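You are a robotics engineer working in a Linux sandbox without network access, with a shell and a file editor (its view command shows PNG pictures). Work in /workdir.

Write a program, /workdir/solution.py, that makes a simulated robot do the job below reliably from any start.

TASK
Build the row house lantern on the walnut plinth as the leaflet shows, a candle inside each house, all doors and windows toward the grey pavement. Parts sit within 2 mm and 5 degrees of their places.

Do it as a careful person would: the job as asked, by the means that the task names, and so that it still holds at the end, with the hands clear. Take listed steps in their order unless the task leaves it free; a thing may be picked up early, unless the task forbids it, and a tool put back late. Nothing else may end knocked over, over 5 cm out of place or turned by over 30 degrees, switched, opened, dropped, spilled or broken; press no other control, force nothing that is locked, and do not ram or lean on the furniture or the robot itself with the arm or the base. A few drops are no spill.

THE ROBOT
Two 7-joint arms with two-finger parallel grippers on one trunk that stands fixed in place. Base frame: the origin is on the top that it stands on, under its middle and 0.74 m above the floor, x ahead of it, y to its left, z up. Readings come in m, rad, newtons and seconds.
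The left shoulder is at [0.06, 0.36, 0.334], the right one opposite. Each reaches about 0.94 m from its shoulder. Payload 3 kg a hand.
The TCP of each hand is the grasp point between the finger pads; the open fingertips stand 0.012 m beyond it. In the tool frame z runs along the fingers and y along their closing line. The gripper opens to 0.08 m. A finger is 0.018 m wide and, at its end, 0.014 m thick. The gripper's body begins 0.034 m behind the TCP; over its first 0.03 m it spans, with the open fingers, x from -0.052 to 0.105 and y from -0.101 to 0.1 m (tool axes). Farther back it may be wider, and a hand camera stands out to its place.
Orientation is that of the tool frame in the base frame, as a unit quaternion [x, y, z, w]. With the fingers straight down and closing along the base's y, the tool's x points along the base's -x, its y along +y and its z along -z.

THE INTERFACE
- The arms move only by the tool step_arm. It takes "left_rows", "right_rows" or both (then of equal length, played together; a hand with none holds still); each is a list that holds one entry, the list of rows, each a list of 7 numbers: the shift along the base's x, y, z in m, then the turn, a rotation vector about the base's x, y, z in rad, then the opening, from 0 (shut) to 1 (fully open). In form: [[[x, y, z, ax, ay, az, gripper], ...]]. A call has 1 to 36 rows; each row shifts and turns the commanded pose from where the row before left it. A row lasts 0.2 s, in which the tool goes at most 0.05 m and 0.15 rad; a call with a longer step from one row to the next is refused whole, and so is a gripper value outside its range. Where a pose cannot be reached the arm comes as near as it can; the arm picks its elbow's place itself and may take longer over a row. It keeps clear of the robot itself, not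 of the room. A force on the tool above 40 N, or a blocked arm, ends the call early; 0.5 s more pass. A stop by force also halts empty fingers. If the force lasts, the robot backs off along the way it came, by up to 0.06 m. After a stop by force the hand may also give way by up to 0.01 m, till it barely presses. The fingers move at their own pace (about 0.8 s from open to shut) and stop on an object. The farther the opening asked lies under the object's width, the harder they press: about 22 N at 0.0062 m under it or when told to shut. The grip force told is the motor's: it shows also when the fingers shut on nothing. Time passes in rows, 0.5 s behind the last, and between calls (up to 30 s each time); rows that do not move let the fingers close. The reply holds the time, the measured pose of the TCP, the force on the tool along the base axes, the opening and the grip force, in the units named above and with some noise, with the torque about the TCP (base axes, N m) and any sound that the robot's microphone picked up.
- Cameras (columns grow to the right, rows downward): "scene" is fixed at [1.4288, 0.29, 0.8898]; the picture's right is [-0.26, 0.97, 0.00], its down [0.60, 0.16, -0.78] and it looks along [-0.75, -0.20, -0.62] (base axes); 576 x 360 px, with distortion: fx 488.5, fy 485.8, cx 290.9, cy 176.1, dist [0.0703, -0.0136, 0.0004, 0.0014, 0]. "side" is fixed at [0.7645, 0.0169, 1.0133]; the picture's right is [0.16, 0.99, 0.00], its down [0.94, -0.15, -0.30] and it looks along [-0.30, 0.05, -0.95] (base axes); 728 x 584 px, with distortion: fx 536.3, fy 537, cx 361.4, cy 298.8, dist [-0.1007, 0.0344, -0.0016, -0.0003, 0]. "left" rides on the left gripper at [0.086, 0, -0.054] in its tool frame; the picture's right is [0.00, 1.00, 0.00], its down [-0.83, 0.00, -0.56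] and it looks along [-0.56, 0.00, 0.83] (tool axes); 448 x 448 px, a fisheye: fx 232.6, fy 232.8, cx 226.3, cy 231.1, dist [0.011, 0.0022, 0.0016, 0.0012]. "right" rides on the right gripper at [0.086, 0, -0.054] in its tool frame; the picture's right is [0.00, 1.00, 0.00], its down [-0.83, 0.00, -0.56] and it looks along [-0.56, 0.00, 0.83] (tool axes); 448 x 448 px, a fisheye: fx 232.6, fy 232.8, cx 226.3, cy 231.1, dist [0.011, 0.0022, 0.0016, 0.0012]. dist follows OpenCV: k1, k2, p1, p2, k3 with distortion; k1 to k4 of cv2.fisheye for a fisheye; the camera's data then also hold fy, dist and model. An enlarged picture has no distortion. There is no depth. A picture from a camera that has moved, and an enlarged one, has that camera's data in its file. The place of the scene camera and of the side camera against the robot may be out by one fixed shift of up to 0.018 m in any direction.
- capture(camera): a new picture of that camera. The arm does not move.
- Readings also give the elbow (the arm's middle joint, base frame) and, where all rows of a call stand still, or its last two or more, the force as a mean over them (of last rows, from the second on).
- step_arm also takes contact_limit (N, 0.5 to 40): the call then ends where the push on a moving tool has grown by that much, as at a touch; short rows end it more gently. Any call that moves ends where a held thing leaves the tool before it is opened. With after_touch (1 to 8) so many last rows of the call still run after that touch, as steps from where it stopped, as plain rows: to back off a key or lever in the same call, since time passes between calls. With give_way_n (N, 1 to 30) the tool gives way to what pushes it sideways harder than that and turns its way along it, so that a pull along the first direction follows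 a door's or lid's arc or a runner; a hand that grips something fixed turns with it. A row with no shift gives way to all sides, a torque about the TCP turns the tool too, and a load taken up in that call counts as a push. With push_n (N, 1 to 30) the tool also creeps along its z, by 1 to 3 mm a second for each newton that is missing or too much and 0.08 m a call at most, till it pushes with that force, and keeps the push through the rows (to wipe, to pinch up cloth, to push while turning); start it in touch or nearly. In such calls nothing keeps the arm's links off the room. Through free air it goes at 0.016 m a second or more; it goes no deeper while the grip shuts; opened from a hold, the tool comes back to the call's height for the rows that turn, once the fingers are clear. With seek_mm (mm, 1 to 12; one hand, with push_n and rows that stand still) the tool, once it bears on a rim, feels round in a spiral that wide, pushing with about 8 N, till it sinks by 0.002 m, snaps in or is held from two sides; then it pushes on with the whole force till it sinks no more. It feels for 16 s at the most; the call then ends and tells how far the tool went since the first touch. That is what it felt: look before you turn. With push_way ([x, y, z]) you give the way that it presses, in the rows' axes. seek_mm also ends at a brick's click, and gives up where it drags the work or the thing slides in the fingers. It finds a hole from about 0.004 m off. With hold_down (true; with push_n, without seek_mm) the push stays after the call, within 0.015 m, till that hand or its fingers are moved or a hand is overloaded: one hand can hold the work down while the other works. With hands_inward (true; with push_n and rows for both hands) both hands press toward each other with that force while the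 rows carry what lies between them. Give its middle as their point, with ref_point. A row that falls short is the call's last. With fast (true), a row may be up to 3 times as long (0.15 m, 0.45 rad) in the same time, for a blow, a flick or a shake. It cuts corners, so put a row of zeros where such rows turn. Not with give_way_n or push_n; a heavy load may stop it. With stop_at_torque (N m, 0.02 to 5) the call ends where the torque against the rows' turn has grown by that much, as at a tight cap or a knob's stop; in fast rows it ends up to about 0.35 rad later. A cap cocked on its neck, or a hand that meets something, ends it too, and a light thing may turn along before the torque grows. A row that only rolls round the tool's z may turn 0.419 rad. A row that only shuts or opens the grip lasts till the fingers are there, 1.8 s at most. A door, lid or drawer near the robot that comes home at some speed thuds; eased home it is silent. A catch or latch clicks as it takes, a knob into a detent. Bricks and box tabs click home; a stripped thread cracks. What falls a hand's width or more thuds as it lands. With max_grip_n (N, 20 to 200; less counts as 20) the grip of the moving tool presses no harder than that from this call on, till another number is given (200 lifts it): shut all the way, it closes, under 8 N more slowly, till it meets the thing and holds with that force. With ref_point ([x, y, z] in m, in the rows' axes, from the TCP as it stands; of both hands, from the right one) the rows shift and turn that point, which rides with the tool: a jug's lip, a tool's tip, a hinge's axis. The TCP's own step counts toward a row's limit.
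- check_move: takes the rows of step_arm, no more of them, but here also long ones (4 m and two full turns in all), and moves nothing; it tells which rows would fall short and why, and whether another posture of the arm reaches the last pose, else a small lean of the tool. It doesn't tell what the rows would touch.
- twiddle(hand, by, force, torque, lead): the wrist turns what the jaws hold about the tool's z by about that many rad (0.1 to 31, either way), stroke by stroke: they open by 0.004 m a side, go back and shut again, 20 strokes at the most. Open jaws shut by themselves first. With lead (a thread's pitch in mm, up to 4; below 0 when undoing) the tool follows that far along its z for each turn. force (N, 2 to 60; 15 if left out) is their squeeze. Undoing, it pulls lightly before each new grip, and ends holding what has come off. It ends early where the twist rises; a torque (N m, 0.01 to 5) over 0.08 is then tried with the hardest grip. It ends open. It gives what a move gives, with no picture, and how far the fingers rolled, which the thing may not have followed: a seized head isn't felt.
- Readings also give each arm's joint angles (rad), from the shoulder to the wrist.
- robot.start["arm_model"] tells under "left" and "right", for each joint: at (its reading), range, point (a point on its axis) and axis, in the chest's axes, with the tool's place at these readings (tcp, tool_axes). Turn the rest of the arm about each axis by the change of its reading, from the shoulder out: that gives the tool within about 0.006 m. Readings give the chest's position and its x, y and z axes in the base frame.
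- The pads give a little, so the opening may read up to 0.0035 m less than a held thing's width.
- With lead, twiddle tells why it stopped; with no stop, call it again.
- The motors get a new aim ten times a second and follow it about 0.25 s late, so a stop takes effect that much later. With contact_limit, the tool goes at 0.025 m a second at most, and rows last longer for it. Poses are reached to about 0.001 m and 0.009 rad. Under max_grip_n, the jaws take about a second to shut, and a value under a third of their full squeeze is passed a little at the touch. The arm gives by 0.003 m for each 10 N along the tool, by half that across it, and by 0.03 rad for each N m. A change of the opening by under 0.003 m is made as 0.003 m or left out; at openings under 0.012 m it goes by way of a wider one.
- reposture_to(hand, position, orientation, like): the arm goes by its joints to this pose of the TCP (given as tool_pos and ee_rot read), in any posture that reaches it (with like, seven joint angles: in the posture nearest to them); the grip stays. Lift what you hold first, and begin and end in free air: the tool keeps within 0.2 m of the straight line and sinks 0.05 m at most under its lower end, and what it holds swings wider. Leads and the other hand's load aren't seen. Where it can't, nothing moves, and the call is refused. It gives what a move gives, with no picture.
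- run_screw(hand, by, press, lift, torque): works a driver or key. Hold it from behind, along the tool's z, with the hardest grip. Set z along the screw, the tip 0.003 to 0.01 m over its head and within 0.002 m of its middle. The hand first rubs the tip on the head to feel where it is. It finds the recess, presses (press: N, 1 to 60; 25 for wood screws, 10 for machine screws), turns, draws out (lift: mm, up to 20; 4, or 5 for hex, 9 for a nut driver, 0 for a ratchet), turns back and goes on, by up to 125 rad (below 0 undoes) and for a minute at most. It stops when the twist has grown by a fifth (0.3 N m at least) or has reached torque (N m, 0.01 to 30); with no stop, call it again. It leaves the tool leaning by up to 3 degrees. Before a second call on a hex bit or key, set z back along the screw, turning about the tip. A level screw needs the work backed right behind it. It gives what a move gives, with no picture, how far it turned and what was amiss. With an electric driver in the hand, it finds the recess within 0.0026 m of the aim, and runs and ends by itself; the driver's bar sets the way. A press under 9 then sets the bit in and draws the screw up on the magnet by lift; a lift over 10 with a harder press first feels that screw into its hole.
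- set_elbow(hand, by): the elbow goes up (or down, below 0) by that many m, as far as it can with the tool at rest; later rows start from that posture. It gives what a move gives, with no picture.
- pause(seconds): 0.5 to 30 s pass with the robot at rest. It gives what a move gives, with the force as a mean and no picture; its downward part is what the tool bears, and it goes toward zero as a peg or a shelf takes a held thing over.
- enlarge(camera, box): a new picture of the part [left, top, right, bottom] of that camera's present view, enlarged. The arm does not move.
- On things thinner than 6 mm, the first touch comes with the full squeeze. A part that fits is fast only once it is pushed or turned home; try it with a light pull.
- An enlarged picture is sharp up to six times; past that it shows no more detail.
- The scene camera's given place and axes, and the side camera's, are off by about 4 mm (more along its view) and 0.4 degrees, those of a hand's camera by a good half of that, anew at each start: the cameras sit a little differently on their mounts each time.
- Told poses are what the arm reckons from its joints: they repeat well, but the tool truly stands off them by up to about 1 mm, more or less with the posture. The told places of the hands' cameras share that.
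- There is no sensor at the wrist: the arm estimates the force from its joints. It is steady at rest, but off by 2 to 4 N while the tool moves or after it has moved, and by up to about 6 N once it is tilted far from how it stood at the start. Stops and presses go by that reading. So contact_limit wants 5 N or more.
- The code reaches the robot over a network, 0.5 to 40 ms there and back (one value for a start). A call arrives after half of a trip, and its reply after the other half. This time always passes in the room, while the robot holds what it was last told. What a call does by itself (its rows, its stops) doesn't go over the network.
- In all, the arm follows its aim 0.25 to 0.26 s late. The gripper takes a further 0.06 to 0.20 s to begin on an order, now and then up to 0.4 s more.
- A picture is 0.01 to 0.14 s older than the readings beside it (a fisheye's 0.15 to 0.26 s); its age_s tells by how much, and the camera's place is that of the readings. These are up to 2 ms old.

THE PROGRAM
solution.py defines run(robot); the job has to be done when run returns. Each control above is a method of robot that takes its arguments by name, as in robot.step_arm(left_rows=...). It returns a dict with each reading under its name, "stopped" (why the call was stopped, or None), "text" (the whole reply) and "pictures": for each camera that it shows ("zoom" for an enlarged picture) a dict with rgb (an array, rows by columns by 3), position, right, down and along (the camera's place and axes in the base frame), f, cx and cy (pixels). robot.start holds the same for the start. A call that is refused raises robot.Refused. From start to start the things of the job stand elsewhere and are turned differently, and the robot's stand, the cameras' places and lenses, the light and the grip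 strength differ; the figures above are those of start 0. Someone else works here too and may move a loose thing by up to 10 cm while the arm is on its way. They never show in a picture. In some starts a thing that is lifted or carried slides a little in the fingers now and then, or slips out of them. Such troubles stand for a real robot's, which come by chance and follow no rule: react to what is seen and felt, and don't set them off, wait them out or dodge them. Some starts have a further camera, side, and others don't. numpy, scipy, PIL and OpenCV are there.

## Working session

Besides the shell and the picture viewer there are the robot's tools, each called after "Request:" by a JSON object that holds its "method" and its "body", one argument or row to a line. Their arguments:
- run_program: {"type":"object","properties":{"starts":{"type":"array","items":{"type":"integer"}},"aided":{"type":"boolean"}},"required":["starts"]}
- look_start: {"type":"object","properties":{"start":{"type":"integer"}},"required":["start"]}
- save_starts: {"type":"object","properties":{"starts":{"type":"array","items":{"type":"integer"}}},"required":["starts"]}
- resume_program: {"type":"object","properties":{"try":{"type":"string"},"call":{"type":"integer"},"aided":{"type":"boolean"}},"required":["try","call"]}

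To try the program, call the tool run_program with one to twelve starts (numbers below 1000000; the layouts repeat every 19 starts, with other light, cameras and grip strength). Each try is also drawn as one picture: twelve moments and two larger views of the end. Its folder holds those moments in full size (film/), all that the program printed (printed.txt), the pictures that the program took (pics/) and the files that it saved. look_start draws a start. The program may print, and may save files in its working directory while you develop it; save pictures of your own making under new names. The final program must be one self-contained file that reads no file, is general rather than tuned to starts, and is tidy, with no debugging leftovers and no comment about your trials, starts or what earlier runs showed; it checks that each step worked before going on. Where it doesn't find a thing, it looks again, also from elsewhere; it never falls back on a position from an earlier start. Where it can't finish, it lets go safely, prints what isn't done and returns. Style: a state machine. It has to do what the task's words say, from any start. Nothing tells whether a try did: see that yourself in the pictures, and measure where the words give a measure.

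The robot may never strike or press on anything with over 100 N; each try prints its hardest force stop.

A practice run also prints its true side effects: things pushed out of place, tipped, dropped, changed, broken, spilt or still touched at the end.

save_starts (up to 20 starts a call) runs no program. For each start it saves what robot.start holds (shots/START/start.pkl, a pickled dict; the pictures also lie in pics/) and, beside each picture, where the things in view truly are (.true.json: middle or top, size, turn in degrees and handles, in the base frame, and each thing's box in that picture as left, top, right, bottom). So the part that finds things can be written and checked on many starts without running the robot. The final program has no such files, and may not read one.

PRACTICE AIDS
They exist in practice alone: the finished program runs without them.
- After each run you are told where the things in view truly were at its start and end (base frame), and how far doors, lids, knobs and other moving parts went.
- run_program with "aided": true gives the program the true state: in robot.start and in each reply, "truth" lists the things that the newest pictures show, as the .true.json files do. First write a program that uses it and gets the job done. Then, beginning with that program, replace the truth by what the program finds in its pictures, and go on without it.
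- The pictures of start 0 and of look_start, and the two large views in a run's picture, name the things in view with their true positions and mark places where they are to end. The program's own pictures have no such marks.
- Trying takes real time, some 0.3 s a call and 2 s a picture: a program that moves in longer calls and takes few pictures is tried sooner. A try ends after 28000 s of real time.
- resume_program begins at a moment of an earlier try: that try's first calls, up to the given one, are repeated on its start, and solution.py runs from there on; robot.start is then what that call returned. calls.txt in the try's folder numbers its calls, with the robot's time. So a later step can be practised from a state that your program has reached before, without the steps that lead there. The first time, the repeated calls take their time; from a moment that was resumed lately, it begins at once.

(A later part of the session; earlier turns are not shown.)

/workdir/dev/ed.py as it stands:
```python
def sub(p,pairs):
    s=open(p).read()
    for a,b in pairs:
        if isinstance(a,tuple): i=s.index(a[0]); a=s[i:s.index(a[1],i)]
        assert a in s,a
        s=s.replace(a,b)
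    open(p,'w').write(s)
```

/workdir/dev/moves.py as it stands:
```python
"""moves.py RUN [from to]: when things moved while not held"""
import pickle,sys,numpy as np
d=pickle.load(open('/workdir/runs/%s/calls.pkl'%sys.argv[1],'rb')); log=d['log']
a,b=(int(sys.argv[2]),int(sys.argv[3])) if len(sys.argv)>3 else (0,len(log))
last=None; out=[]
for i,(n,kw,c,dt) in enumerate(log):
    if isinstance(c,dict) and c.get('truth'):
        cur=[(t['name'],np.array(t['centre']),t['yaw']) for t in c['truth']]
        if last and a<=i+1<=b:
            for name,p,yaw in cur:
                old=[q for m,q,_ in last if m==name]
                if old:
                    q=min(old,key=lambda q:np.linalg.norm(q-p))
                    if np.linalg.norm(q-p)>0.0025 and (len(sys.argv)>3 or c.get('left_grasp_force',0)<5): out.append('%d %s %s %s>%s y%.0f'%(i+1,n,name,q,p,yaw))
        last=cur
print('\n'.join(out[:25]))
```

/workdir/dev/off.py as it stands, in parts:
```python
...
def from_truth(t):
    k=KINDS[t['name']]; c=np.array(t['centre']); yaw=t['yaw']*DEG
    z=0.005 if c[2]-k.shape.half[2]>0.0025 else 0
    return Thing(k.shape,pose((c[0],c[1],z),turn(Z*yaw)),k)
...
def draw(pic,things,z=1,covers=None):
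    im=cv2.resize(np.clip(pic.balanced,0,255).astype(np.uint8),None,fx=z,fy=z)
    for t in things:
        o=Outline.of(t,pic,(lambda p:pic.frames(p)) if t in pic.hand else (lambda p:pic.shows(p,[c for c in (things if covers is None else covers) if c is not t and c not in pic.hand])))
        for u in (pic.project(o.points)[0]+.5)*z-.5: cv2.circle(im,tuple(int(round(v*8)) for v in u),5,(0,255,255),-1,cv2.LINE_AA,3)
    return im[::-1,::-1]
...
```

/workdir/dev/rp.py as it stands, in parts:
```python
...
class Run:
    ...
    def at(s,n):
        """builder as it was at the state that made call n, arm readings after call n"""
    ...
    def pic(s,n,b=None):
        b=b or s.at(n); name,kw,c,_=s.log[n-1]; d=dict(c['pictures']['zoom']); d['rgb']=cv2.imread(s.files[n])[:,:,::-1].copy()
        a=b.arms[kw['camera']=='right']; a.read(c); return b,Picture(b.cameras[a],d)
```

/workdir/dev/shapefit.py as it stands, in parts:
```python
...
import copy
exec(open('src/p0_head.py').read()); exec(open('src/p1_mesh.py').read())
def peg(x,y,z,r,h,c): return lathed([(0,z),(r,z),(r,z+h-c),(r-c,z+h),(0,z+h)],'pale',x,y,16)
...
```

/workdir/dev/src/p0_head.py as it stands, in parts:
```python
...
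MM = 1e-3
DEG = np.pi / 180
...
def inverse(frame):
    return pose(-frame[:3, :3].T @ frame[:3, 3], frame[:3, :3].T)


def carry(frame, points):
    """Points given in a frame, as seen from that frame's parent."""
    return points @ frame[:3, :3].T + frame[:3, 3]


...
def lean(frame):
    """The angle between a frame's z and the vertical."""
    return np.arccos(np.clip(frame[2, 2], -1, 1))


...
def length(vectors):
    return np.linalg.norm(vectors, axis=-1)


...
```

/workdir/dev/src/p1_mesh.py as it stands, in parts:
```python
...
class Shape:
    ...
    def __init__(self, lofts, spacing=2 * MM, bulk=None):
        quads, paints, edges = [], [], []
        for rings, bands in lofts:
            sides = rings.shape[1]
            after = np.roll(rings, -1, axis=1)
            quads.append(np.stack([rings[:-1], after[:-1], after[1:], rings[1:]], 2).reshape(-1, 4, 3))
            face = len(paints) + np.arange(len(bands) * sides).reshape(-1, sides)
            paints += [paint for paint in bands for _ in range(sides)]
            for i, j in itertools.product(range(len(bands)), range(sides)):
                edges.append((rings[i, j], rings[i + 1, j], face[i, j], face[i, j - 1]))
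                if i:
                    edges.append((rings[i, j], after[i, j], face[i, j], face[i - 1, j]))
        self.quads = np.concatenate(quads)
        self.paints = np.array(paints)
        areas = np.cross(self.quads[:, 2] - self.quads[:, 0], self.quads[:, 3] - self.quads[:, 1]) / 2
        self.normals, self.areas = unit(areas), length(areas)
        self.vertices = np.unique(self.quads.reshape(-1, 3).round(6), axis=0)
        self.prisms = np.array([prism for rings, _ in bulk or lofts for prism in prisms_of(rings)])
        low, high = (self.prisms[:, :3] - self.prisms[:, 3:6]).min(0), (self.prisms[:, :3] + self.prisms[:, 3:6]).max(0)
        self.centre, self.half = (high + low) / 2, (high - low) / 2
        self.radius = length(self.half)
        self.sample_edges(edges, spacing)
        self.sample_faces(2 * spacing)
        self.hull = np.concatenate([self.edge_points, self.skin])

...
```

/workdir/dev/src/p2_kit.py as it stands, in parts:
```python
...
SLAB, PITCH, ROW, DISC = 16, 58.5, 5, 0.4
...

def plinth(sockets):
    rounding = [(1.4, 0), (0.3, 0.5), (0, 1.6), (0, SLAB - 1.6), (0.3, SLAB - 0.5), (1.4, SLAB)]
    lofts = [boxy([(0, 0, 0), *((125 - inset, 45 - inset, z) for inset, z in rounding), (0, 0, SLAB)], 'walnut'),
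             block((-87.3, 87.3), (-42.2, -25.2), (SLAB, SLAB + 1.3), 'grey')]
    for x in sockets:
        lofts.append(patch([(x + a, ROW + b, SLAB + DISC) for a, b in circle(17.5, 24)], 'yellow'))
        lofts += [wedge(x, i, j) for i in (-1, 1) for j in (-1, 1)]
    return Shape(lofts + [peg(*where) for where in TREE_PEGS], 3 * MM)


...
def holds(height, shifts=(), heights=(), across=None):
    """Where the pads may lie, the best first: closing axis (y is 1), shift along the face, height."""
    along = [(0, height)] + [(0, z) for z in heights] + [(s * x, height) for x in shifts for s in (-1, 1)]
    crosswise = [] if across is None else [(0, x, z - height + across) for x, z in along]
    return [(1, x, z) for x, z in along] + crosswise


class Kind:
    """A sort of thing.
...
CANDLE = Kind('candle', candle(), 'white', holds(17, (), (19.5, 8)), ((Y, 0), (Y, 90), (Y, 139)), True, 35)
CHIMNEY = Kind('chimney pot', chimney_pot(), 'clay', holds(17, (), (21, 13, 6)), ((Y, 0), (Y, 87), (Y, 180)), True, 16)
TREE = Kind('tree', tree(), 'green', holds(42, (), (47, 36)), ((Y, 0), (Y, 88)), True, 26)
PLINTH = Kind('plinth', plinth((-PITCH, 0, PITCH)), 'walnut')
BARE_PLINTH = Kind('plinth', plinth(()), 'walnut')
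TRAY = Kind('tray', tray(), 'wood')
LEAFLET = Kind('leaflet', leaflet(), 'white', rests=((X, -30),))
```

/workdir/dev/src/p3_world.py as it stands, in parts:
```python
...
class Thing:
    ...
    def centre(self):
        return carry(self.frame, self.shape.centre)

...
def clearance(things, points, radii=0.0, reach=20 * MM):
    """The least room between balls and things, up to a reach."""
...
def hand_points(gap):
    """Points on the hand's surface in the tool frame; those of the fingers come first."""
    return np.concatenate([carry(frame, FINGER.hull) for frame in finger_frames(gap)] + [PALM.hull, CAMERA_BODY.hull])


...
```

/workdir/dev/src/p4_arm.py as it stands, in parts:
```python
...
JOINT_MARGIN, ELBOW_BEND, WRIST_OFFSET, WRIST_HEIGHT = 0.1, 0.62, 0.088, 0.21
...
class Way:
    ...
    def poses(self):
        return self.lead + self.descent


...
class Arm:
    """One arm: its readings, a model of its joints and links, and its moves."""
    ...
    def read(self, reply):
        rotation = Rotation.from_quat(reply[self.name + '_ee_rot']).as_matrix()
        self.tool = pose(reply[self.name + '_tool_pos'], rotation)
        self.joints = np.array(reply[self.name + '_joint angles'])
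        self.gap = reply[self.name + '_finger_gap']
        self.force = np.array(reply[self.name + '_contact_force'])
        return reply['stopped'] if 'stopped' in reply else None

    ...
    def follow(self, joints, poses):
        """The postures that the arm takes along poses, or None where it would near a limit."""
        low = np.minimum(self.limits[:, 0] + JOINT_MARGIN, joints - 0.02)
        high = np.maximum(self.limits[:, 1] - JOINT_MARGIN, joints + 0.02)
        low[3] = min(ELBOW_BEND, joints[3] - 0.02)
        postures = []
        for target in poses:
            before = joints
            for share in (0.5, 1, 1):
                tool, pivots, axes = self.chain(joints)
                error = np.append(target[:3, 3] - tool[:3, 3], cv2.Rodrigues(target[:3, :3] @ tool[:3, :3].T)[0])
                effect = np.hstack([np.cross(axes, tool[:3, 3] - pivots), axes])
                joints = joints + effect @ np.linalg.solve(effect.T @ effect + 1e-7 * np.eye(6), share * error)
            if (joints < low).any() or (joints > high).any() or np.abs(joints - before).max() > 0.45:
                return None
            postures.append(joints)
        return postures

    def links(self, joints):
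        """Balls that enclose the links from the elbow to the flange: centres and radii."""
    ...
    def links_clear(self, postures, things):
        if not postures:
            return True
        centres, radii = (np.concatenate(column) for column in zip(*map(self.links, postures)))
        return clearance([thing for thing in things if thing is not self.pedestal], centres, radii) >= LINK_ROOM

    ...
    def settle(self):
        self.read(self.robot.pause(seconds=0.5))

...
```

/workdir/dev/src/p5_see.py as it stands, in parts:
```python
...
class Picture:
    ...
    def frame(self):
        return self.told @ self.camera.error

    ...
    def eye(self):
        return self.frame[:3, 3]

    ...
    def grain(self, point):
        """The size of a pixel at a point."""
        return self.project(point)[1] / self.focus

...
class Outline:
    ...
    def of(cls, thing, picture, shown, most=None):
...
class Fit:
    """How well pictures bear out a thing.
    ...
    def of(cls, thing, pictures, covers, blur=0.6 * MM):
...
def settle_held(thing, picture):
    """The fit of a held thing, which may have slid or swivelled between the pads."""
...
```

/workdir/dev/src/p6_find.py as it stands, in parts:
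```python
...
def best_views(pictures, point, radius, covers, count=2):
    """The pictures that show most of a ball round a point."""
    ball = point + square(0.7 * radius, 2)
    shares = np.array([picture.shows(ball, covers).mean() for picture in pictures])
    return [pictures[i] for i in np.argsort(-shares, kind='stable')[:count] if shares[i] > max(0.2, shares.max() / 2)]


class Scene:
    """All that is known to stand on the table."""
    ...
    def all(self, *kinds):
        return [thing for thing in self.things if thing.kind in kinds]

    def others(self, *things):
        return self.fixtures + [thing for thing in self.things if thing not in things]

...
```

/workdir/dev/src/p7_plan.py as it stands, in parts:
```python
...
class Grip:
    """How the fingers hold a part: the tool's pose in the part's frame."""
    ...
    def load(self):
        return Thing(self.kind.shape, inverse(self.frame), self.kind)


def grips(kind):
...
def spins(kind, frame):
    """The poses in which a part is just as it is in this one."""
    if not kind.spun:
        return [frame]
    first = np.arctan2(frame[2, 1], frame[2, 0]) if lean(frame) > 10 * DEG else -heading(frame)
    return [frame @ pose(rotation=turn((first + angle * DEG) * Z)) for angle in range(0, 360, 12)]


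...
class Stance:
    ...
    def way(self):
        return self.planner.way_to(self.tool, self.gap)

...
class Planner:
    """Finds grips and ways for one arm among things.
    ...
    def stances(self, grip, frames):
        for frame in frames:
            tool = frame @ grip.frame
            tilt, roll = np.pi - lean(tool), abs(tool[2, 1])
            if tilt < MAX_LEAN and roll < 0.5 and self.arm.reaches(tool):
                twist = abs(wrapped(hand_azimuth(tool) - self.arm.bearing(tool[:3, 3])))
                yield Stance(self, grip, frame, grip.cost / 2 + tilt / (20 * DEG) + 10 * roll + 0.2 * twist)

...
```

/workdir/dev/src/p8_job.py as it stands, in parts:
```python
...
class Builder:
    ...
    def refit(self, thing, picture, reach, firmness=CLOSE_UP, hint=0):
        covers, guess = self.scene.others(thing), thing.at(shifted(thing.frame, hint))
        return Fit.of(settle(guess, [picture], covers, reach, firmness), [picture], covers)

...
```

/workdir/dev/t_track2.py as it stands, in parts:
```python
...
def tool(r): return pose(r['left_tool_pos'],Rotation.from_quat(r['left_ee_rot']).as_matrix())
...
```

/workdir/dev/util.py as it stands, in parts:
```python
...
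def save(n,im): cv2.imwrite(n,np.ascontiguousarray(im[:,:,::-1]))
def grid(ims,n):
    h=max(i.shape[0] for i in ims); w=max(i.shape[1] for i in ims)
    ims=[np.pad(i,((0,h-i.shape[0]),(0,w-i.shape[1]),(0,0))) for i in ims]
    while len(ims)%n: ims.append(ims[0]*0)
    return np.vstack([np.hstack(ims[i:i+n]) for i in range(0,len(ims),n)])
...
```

View /tmp/a.png

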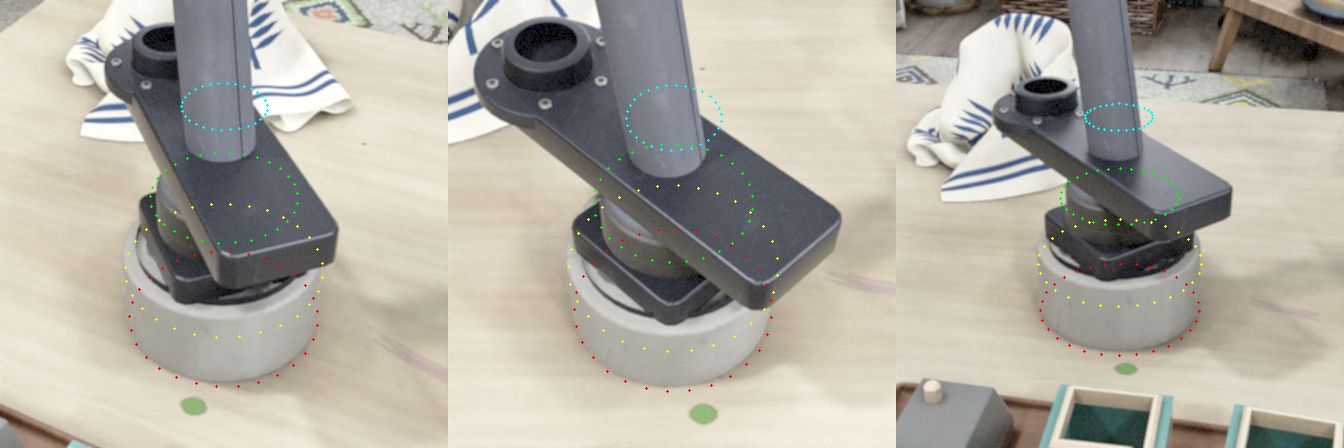

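```bash
cd /workdir/dev; sed -i "s/; a.read(c); return b,Picture/; return b,Picture/" rp.py; rm -f /tmp/a.png
python3 - <<'E'
from rp import *
r=Run('018_start6'); ims=[]
for n in (324,325,755,765):
    b,p=r.pic(n); fit=b.refit(b.plinth,p,4*MM); print(n,r.files[n][-14:],fit.edges,fit.thing.frame[:3,3],p.rgb.shape)
    ims.append(draw(p,[fit.thing],1,b.scene.others(b.plinth)))
save('/tmp/a.png',grid(ims,2))
E
```

```text
324 s/352_zoom.png 0.6171089634690495 [ 0.4186  0.0354 -0.001 ] (448, 448, 3)
325 s/353_zoom.png 0.6355431677527307 [ 0.4175  0.0372 -0.0011] (448, 448, 3)
755 s/799_zoom.png 0.7504322181725331 [ 0.4146  0.0407 -0.0012] (448, 448, 3)
765 s/809_zoom.png 0.8019082517925668 [ 0.4174  0.0363 -0.0017] (448, 448, 3)
```

View /tmp/a.png

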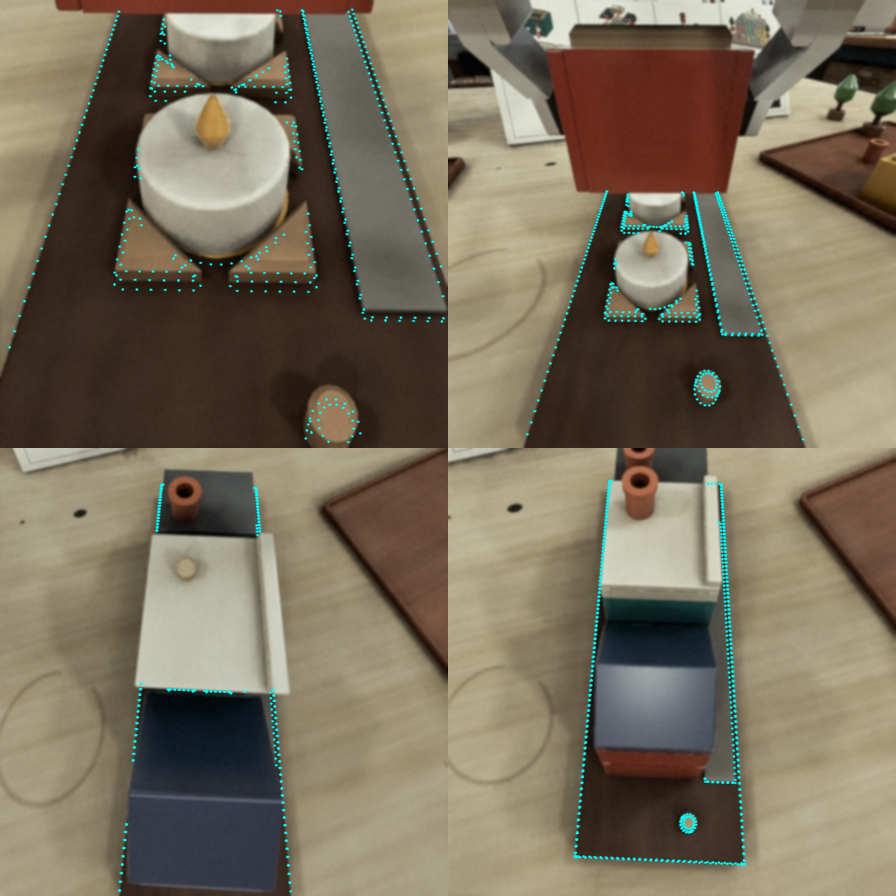

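```bash
cd /workdir/dev; cat > t_sv.py <<'E'
from rp import *
def survey_pics(r,lo,hi,b):
    ns=[n for n in r.files if lo<n<=hi]; ps=[]
    for n in ns:
        rep=[c for _,_,c,_ in r.log[:n] if isinstance(c,dict) and 'left_tool_pos' in c][-1]; b.arm.read(rep); ps.append(r.pic(n,b)[1])
    return ps[::5],[p for i,p in enumerate(ps) if i%5]
def stock_calls(r):
    out=[]
    for i,s in enumerate(r.snaps):
        if s['state']=='survey': out.append((s['n'],r.snaps[i+1]['n'],next(j for j in range(i,len(r.snaps)) if r.snaps[j]['state']=='take_stock')))
    return out
if __name__=='__main__':
    r=Run(sys.argv[1])
    for lo,hi,j in stock_calls(r)[:int(sys.argv[2])]:
        b=r.at(r.snaps[j]['n']+1); after=b.scene.things
        wides,tiles=survey_pics(r,lo,hi,b); print('survey',lo,hi,len(after),'things')
        tr=[from_truth(t) for t in b.truth if t['name']!='walnut plinth']
        base=Scene(b.scene.fixtures); base.things=b.scene.all(TRAY,PLINTH,LEAFLET)+tr
        for t in tr:
            cov=base.others(t); v=best_views(tiles,t.centre,t.shape.radius,cov); f=Fit.of(settle(t,v,cov,3*MM),v,cov)
            m=min([a for a in after if a.kind.pads],key=lambda a:length(a.centre-t.centre))
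            ok=length(m.centre-t.centre)<4*MM and m.kind is t.kind and lean(m.frame)<.1
            if not ok or f.edges<.55: print('  %-20s %s n%d e%.2f p%.2f s%.0f grain%.2f'%(t.kind.name,t.centre[:2].round(2),len(v),f.edges,f.paint,f.seen*1e3,v[0].grain(t.centre)*1e3 if v else 0),'' if ok else 'GOT %s d%.0f lean%.0f'%(m.kind.name,length(m.centre-t.centre)*1e3,lean(m.frame)/DEG))
        print('  trees',len(b.scene.all(TREE)),[round(lean(t.frame)/DEG) for t in b.scene.all(TREE)])
        if lo==0: save('/tmp/a.png',grid([draw(p,after) for p in tiles[:16]],4)[::2,::2] if 0 else cv2.resize(grid([draw(p,after) for p in tiles[:16]],4),None,fx=.8,fy=.8,interpolation=cv2.INTER_AREA))
E
python3 t_sv.py 018_start6 3
```

```text
Traceback (most recent call last):
  File "/workdir/dev/t_sv.py", line 14, in <module>
    for lo,hi,j in stock_calls(r)[:int(sys.argv[2])]:
                   ~~~~~~~~~~~^^^
  File "/workdir/dev/t_sv.py", line 10, in stock_calls
    if s['state']=='survey': out.append((s['n'],r.snaps[i+1]['n'],next(j for j in range(i,len(r.snaps)) if r.snaps[j]['state']=='take_stock')))
                                                ~~~~~~~^^^^^
IndexError: list index out of range
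```

View /tmp/a.png

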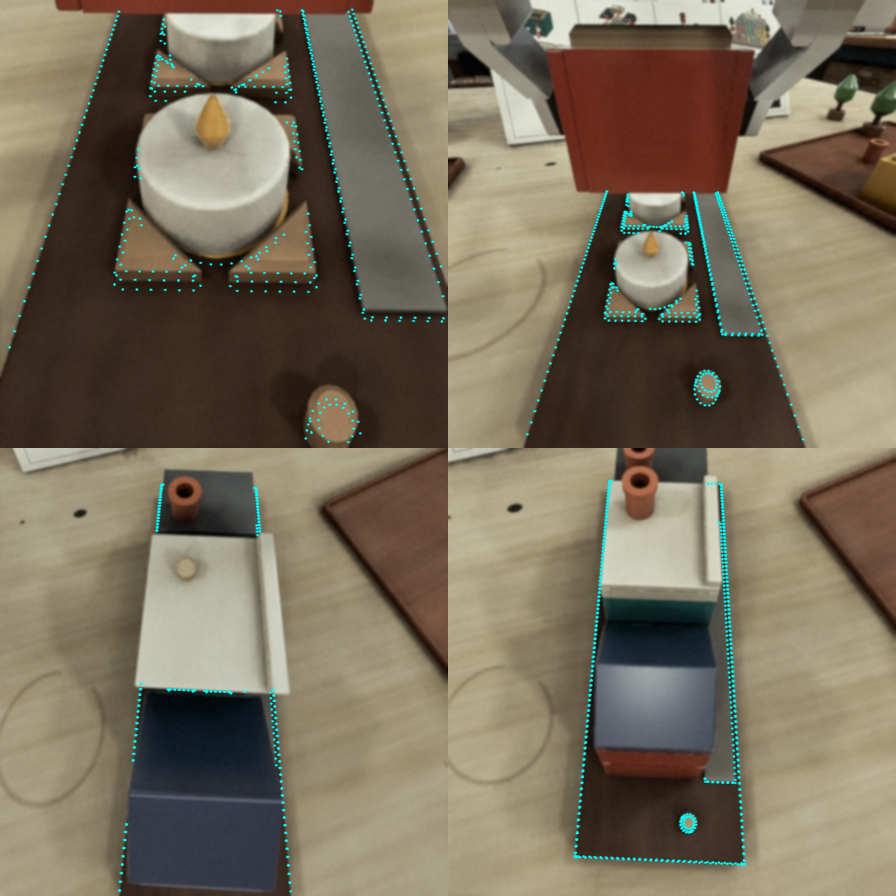

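```bash
cd /workdir/dev; python3 - <<'E'
s=open('t_sv.py').read()
s=s.replace("if s['state']=='survey': out","if s['state']=='survey' and any(x['state']=='take_stock' for x in r.snaps[i:-1]): out")
open('t_sv.py','w').write(s)
E
python3 t_sv.py 018_start6 3
```

```text
survey 0 36 20 things
  red ground floor     [ 0.18 -0.28] n2 e0.52 p0.61 s978 grain0.74 GOT red upper floor d2 lean178
  teal upper floor     [ 0.18 -0.04] n2 e0.52 p0.60 s2325 grain0.79 
  teal upper floor     [ 0.12 -0.09] n2 e0.55 p0.54 s2316 grain0.75 
  flat roof            [ 0.24 -0.1 ] n2 e0.54 p0.82 s1123 grain0.75 
  candle               [0.7  0.14] n2 e0.72 p0.84 s363 grain0.76 GOT candle d5 lean138
  trees 1 [0]
survey 57 90 18 things
  red ground floor     [ 0.18 -0.28] n2 e0.52 p0.56 s1255 grain0.79 GOT teal ground floor d92 lean0
  chimney pot          [0.66 0.25] n2 e0.53 p0.48 s254 grain0.78 
  candle               [0.7  0.14] n2 e0.68 p0.79 s385 grain0.83 GOT gable roof d59 lean0
  trees 0 []
survey 90 122 19 things
  red ground floor     [ 0.18 -0.28] n2 e0.48 p0.68 s1368 grain0.82 GOT red upper floor d2 lean180
  teal ground floor    [ 0.12 -0.21] n2 e0.53 p0.55 s2285 grain0.72 
  teal upper floor     [ 0.18 -0.04] n2 e0.50 p0.68 s1904 grain0.98 
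  teal upper floor     [ 0.12 -0.09] n2 e0.52 p0.52 s2300 grain0.88 
  flat roof            [ 0.24 -0.1 ] n2 e0.53 p0.73 s965 grain0.97 
  candle               [0.7  0.14] n2 e0.70 p0.82 s363 grain0.75 GOT gable roof d59 lean0
  mansard roof         [ 0.06 -0.15] n2 e0.48 p0.72 s877 grain0.79 
  trees 1 [0]
```

View /tmp/a.png

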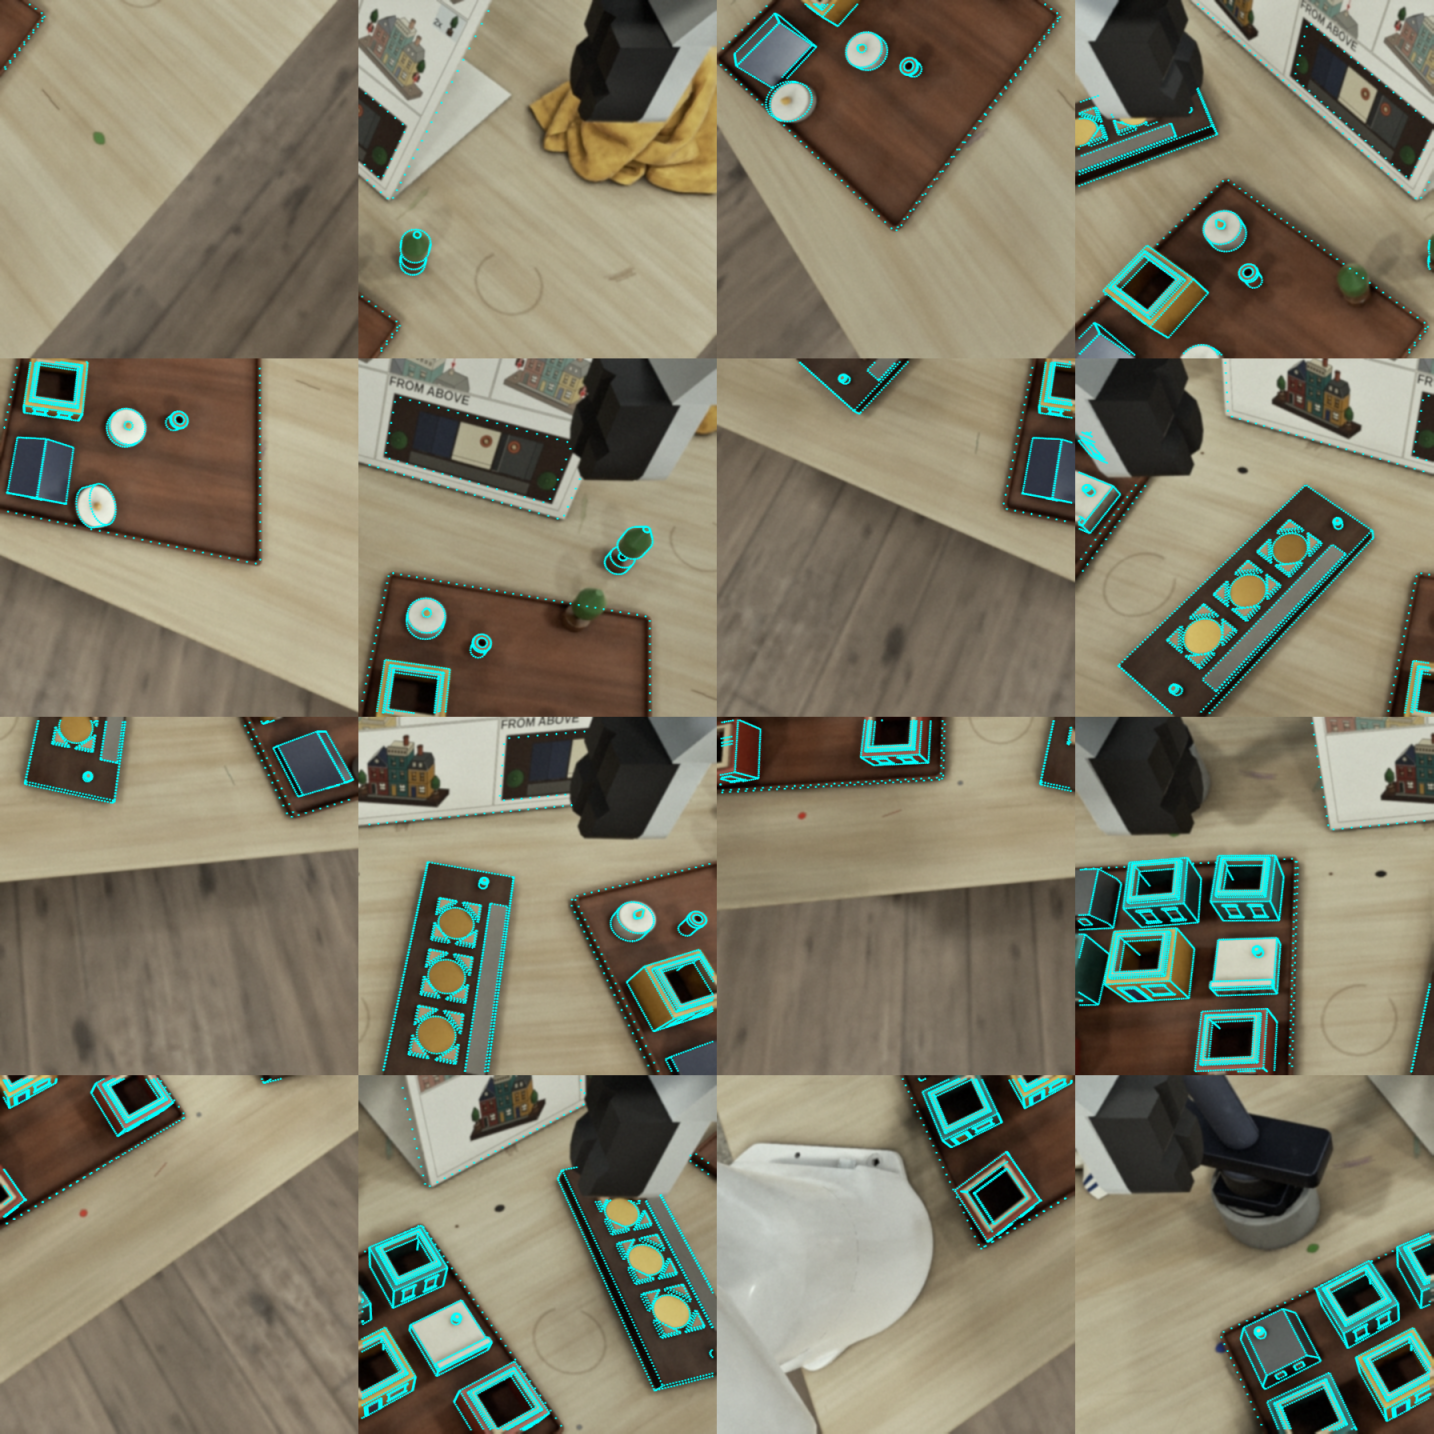

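```bash
cd /workdir; for s in 12 15; do grep -B7 -m2 'have no room' runs/018_start$s/printed.txt | cut -c1-150; done; grep -B3 -m1 'no way to grip' runs/018_start15/printed.txt | cut -c1-150; sed -n 389,392p runs/018_start12/calls.txt
```

```text
plan>APPROACH n365 t449 real578 cpu0 left final=True az-133 tilt0 gap64 at [0.   0.   0.03]
    refit@369 yellow upper floor e0.83 p0.61 s875 moved [-1.7 -0.2 -0.1] err -0.7 -1.7 y0.0
    feel -0.2 force [-0.3  0.3  0.6]
grasp>TRANSPORT n373 t466 real594 cpu0 gap 52.0
    held@379 e0.71 p0.94 s321 moved [ 4.5  0.  17. ] turn 34.2 err 2.3 -4.6 y0.0
    refit@380 yellow ground floor e0.92 p0.73 s791 moved [ 1.3 -1.7  0.4] err 0.6 -1.5 y0.5
    refit@381 plinth e0.86 p0.56 s803 moved [ 1.1 -1.5  0. ] err -0.0 -1.2 y0.4
Setback with the yellow upper floor of panel 4: the fingers have no room
--
plan>APPROACH n706 t837 real1092 cpu4 left final=True az36 tilt30 gap38 at [-0.021  0.     0.04 ]
    refit@710 tree e0.84 p0.97 s101 moved [-0.4  0.7 -0.2] 
    feel 0.1 force [ 1.4 -1.2  0.8]
grasp>TRANSPORT n714 t851 real1102 cpu0 gap 24.6
    held@719 e0.78 p0.75 s174 moved [-0.4  0.1 -0.2] turn 0.0 
    refit@720 plinth e0.96 p0.70 s468 moved [-0.3 -1.2  0.3] err -0.8 -1.2 y0.4
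    refit@721 plinth e0.85 p0.59 s992 moved [-0.4 -0.9  0.3] err -0.8 -0.9 y0.4
Setback with the tree of panel 8: the fingers have no room
plan>APPROACH n171 t194 real255 cpu0 left final=True az45 tilt10 gap64 at [-0.006  0.     0.036]
    refit@175 red ground floor e0.79 p0.52 s907 moved [0.2 0.9 0.6] err 1.4 -0.2 y0.3
    feel 0.4 force [0.7 1.1 3.4]
grasp>TRANSPORT n179 t207 real268 cpu0 gap 52.2
    held@185 e0.84 p0.80 s753 moved [0.9 0.3 0.1] turn 0.3 err 0.2 -2.5 y-0.0
    refit@186 plinth e0.95 p0.58 s1020 moved [ 0.1 -1.5  0.4] err 0.0 -2.5 y-0.3
    refit@187 plinth e0.73 p0.72 s2139 moved [-0.  -1.2  0.4] err -0.0 -2.3 y-0.3
Setback with the red ground floor of panel 3: the fingers have no room
choose>INSPECT n676 t781 real1022 cpu0 == the chimney pot of panel 7
    examine@680 chimney pot 1 e0.36 p0.51 s133 lead 999 lean 0 err 7.8 0.2 y0.0
    examine@680 chimney pot 3 e0.94 p0.82 s126 lead 999 lean 87 err 8.2 -9.0 y0.0
Setback with the chimney pot of panel 7: there is no way to grip it
389 488.8 s step_arm
390 490.9 s step_arm
391 491.9 s step_arm
392 492.0 s check_move
```

```bash
cd /workdir/dev; grep -A8 -m1 'yellow upper floor of panel 4: the fingers' ../runs/018_start12/printed.txt | cut -c1-140; python3 moves.py 018_start12 372 392; python3 - <<'E'
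from rp import *
r=Run('018_start12'); ims=[]
for n in [n for n in r.files if 378<=n<=388 and r.at(n).snap['state']=='seat'][::3]:
    b,p=r.pic(n); held=b.arm.load.at(b.arm.tool@b.arm.load.frame); fit=settle_held(held,p); print(n,fit.edges,b.arm.gap)
    ims+=[draw(p,[]),draw(p,[fit.thing],1,[])]
save('/tmp/a.png',grid(ims,4))
E
```

```text
Setback with the yellow upper floor of panel 4: the fingers have no room
    held@386 e0.67 p0.96 s266 moved [-0.4  0.   0.9] turn 1.2 err 3.3 -3.1 y-0.0
    feel 0.3 force [ 0.2 -0.5 -0.6]
Setback with the yellow upper floor of panel 4: a part is set aside
choose>INSPECT n391 t492 real632 cpu0 == the yellow upper floor of panel 4
    examine@395 yellow upper floor 1 e0.80 p0.62 s1062 lead 68 lean 0 err 0.6 0.1 y-0.0
plan>APPROACH n397 t498 real638 cpu0 left final=True az-38 tilt0 gap64 at [0.   0.   0.03]
    refit@401 yellow upper floor e0.86 p0.88 s877 moved [ 0.5 -1.3 -0.5] err 1.1 -1.1 y-0.1
    feel 0.2 force [-0.6 -1.5  0.5]
376 step_arm yellow upper floor piece [0.542 0.189 0.026]>[0.457 0.121 0.121] y-81
377 step_arm yellow upper floor piece [0.457 0.121 0.121]>[0.347 0.069 0.139] y120
384 step_arm yellow upper floor piece [0.347 0.069 0.139]>[0.513 0.032 0.081] y137
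388 step_arm yellow upper floor piece [0.513 0.032 0.081]>[ 0.56  -0.011  0.142] y137
389 step_arm yellow upper floor piece [ 0.56  -0.011  0.142]>[ 0.56  -0.012  0.045] y137
390 step_arm yellow upper floor piece [ 0.56  -0.012  0.045]>[ 0.559 -0.011  0.035] y137
391 step_arm yellow upper floor piece [ 0.559 -0.011  0.035]>[0.543 0.004 0.021] y142
379 0.7082400829137218 0.052
386 0.6668043575505296 0.052
```

View /tmp/a.png

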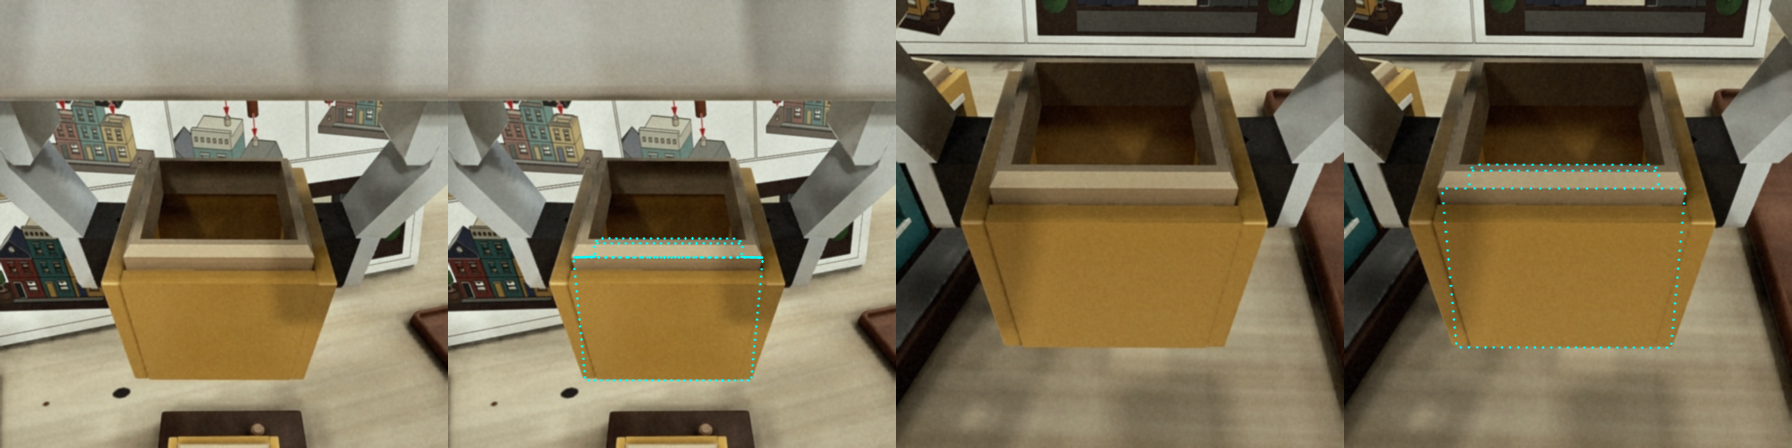

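```bash
cd /workdir/dev; cat > t_nr.py <<'E'
from rp import *
def why(b,tool,gap,things):
    P=carry(tool,hand_points(gap)); 
    print('   room',sorted((round(clearance([t],P)*1e3,1),t.kind.name if t.kind else 'fix') for t in things)[:3])
for name,n in (('018_start12',719),('018_start15',185)):
    r=Run(name); b,p=r.pic(n); held=b.arm.load.at(b.arm.tool@b.arm.load.frame); fit=settle_held(held,p)
    for load in (b.arm.load,held.at(inverse(b.arm.tool)@fit.thing.frame)):
        g=Grip(held.kind,inverse(load.frame),held.kind.widths[1]); pl=Planner(b.arm,b.scene.others())
        goals=spins(held.kind,b.plinth.frame@b.step.place); goal=min(goals,key=lambda f:np.abs((f@g.frame-b.arm.tool)[:3,:3]).sum())
        st=list(pl.stances(g,[goal]))[0]; print(name,st.opening,st.opening and bool(st.way),b.arm.joints.round(2),st.opening and st.way and st.way.posture.round(2))
        why(b,st.tool,g.width+4*MM,b.scene.others())
        if st.opening and st.way: print('   links',clearance([t for t in pl.things if t is not b.arm.pedestal],*b.arm.links(st.way.posture)))
print(b.arm.limits.T)
r=Run('018_start15'); b=r.at(684); b=r.at([s['n'] for s in r.snaps if s['n']>=680 and s['state']=='plan'][0]+1); print(b.snap['state'])
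part=[t for t in b.scene.all(CHIMNEY) if lean(t.frame)>1][0]; b.part=part; print(part.frame.round(3)); print(sorted((round(clearance([t],carry(part.frame,part.shape.hull),reach=.05)*1e3,1),t.kind.name if t.kind else 'fix') for t in b.scene.others(part))[:3])
pl=Planner(b.arm,b.scene.others(part))
for g in grips(CHIMNEY):
    S=list(pl.stances(g,spins(CHIMNEY,part.frame)))
    if S and g.cost<2: print(round(g.cost/.6),'%.0f'%(np.arctan2(g.frame[0,2],-g.frame[2,2])/DEG),len(S),sum(bool(s.opening) for s in S),sum(bool(s.opening and s.way) for s in S),end=' | ')
E
python3 t_nr.py; grep -A1 'refused' ../runs/018_start1[25]/printed.txt | head
```

```text
018_start12 (0.038000000000000006, 0.0) False [-0.64  0.36  0.89  2.53 -2.32 -0.32 -2.05] None
   room [(np.float64(4.8), 'chimney pot'), (np.float64(5.4), 'yellow ground floor'), (np.float64(6.1), 'yellow upper floor')]
018_start12 (0.038000000000000006, 0.0) False [-0.64  0.36  0.89  2.53 -2.32 -0.32 -2.05] None
   room [(np.float64(4.7), 'chimney pot'), (np.float64(5.1), 'yellow ground floor'), (np.float64(5.7), 'yellow upper floor')]
018_start15 (0.064, 0.0) True [ 1.54  0.16 -0.77  2.65  0.75  0.3   1.89] [ 1.36  0.42 -0.5   2.48  1.14  0.29  1.63]
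   room [(np.float64(11.0), 'candle'), (np.float64(19.3), 'plinth'), (20.0, 'candle')]
   links 0.01999999999999999
018_start15 (0.064, 0.0) False [ 1.54  0.16 -0.77  2.65  0.75  0.3   1.89] None
   room [(np.float64(11.3), 'candle'), (np.float64(19.2), 'plinth'), (20.0, 'candle')]
[[-2.8623 -1.7279 -2.8623  0.1047 -2.8623 -0.576  -3.6477]
 [ 2.8623  1.7279  2.8623  3.0369  2.8623  3.1241  2.0769]]
survey
[[-0.043 -0.75  -0.66   0.487]
 [ 0.04  -0.661  0.749  0.329]
 [-0.998  0.006  0.059  0.008]
 [ 0.     0.     0.     1.   ]]
[(np.float64(14.5), 'tray'), (np.float64(38.8), 'leaflet'), (50.0, 'candle')]
0 -140 5 0 0 | 0 -130 5 0 0 | 0 -120 5 0 0 | 0 -110 5 0 0 | 0 -100 5 0 0 | 0 -90 5 0 0 | 0 -80 5 0 0 | 0 -70 5 0 0 | 0 -60 5 0 0 | 0 -50 5 0 0 | 0 -40 5 0 0 | 0 -30 5 0 0 | 0 30 5 0 0 | 0 40 5 0 0 | 0 50 5 0 0 | 0 60 5 0 0 | 0 70 5 0 0 | 0 80 5 0 0 | 0 90 5 0 0 | 0 100 5 0 0 | 0 110 5 0 0 | 0 120 5 0 0 | 0 130 5 0 0 | 0 140 5 0 0 | 1 -140 5 0 0 | 1 -130 5 0 0 | 1 -120 5 0 0 | 1 -110 5 0 0 | 1 -100 5 0 0 | 1 -90 5 0 0 | 1 -80 5 0 0 | 1 -70 5 0 0 | 1 -60 5 0 0 | 1 -50 5 0 0 | 1 -40 5 0 0 | 1 -30 5 0 0 | 1 30 5 0 0 | 1 40 5 0 0 | 1 50 5 0 0 | 1 60 5 0 0 | 1 70 5 0 0 | 1 80 5 0 0 | 1 90 5 0 0 | 1 100 5 0 0 | 1 110 5 0 0 | 1 120 5 0 0 | 1 130 5 0 0 | 1 140 5 0 0 | 2 -140 5 0 0 | 2 -130 5 0 0 | 2 -120 5 0 0 | 2 -110 5 0 0 | 2 -100 5 0 0 | 2 -90 5 0 0 | 2 -80 5 0 0 | 2 -70 5 0 0 | 2 -60 5 0 0 | 2 -50 5 0 0 | 2 -40 5 0 0 | 2 -30 5 0 0 | 2 30 5 0 0 | 2 40 5 0 0 | 2 50 5 0 0 | 2 60 5 0 0 | 2 70 5 0 0 | 2 80 5 0 0 | 2 90 5 0 0 | 2 100 5 0 0 | 2 110 5 0 0 | 2 120 5 0 0 | 2 130 5 0 0 | 2 140 5 0 0 | 3 -140 5 0 0 | 3 -130 5 0 0 | 3 -120 5 0 0 | 3 -110 5 0 0 | 3 -100 5 0 0 | 3 -90 5 0 0 | 3 -80 5 0 0 | 3 -70 5 0 0 | 3 -60 5 0 0 | 3 -50 5 0 0 | 3 -40 5 0 0 | 3 -30 5 0 0 | 3 30 5 0 0 | 3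 40 5 0 0 | 3 50 5 0 0 | 3 60 5 0 0 | 3 70 5 0 0 | 3 80 5 0 0 | 3 90 5 0 0 | 3 100 5 0 0 | 3 110 5 0 0 | 3 120 5 0 0 | 3 130 5 0 0 | 3 140 5 0 0 | 
```

```bash
cd /workdir/dev; cat > t_nr.py <<'E'
from rp import *
for name,n in (('018_start12',719),('018_start15',185)):
    r=Run(name); b,p=r.pic(n); held=b.arm.load.at(b.arm.tool@b.arm.load.frame); fit=settle_held(held,p)
    load=held.at(inverse(b.arm.tool)@fit.thing.frame); a=b.arm
    g=Grip(held.kind,inverse(load.frame),held.kind.widths[1]); pl=Planner(b.arm,b.scene.others())
    goals=spins(held.kind,b.plinth.frame@b.step.place); goal=min(goals,key=lambda f:np.abs((f@g.frame-b.arm.tool)[:3,:3]).sum())
    st=list(pl.stances(g,[goal]))[0]; print(name,(st.tool-a.tool)[:3,3].round(3))
    F=Arm.follow; 
    def follow(s,j,poses):
        out=F(s,j,poses); k=next((k for k in range(len(poses),-1,-1) if F(s,j,poses[:k]) is not None)); P=F(s,j,poses[:k])
        if len(poses)<40: print('  follow',len(poses),k,P and P[-1].round(2),out and s.links_clear(out,pl.things),out and s.links_clear(out[-1:],pl.things))
        return out
    Arm.follow=follow; SC=sweeps_clear
    def sweeps_clear(things,poses,points,room):
        o=SC(things,poses,points,room)
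        if not o and len(poses)<30: print('  sweep fails',len(poses),room,[(t.kind and t.kind.name,round(clearance([t],np.concatenate([carry(f,points) for f in poses]))*1e3,1)) for t in things if not SC([t],poses,points,room)])
        return o
    print(bool(st.way)); Arm.follow=F; sweeps_clear=SC
E
python3 t_nr.py | head -30
```

```text
018_start12 [ 0.005 -0.04  -0.08 ]
  follow 12 3 [-0.67  0.19  0.93  2.52 -2.29 -0.47 -1.99] None None
False
018_start15 [ 0.008 -0.031 -0.06 ]
  follow 10 4 [ 1.57  0.14 -0.81  2.64  0.67  0.32  1.97] None None
False
```

```bash
cd /workdir/dev; python3 - <<'E'
from ed import sub
sub('src/p1_mesh.py',[("        quads, paints, edges = [], [], []\n","        self.lofts, quads, paints, edges = lofts, [], [], []\n")])
sub('src/p2_kit.py',[
("def plinth(sockets):","def plinth():"),("    for x in sockets:\n","    for x in (-PITCH, 0, PITCH):\n"),
("PLINTH = Kind('plinth', plinth((-PITCH, 0, PITCH)), 'walnut')\nBARE_PLINTH = Kind('plinth', plinth(()), 'walnut')\n","PLINTH = Kind('plinth', plinth(), 'walnut')\n"),
("holds(17, (), (21, 13, 6))","holds(17, (7,), (21, 13, 6))"),
("holds(42, (), (47, 36))","holds(42, (4,), (47, 36))"),
])
sub('src/p4_arm.py',[
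(("        \"\"\"The postures that the arm takes along poses","            before = joints\n"),
'''        """The postures that the arm takes along poses, or None where it would near a limit.

        The margin to the limits grows along the way, as the forecast gets less sure.
        """
        first, postures = joints, []
        for target in poses:
            margin = min(JOINT_MARGIN, 0.015 + 0.003 * len(postures))
            low = np.minimum(self.limits[:, 0] + margin + (ELBOW_BEND - 0.2) * np.eye(7)[3], first - 0.02)
            high = np.maximum(self.limits[:, 1] - margin, first + 0.02)
'''),])
E
cat ed.py; sed -n '/def follow/,/return postures/p' src/p4_arm.py
```

```text
def sub(p,pairs):
    s=open(p).read()
    for a,b in pairs:
        if isinstance(a,tuple): i=s.index(a[0]); a=s[i:s.index(a[1],i)]
        assert a in s,a
        s=s.replace(a,b)
    open(p,'w').write(s)
    def follow(self, joints, poses):
        """The postures that the arm takes along poses, or None where it would near a limit.

        The margin to the limits grows along the way, as the forecast gets less sure.
        """
        first, postures = joints, []
        for target in poses:
            margin = min(JOINT_MARGIN, 0.015 + 0.003 * len(postures))
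            low = np.minimum(self.limits[:, 0] + margin + (ELBOW_BEND - 0.2) * np.eye(7)[3], first - 0.02)
            high = np.maximum(self.limits[:, 1] - margin, first + 0.02)
            before = joints
            for share in (0.5, 1, 1):
                tool, pivots, axes = self.chain(joints)
                error = np.append(target[:3, 3] - tool[:3, 3], cv2.Rodrigues(target[:3, :3] @ tool[:3, :3].T)[0])
                effect = np.hstack([np.cross(axes, tool[:3, 3] - pivots), axes])
                joints = joints + effect @ np.linalg.solve(effect.T @ effect + 1e-7 * np.eye(6), share * error)
            if (joints < low).any() or (joints > high).any() or np.abs(joints - before).max() > 0.45:
                return None
            postures.append(joints)
        return postures
```

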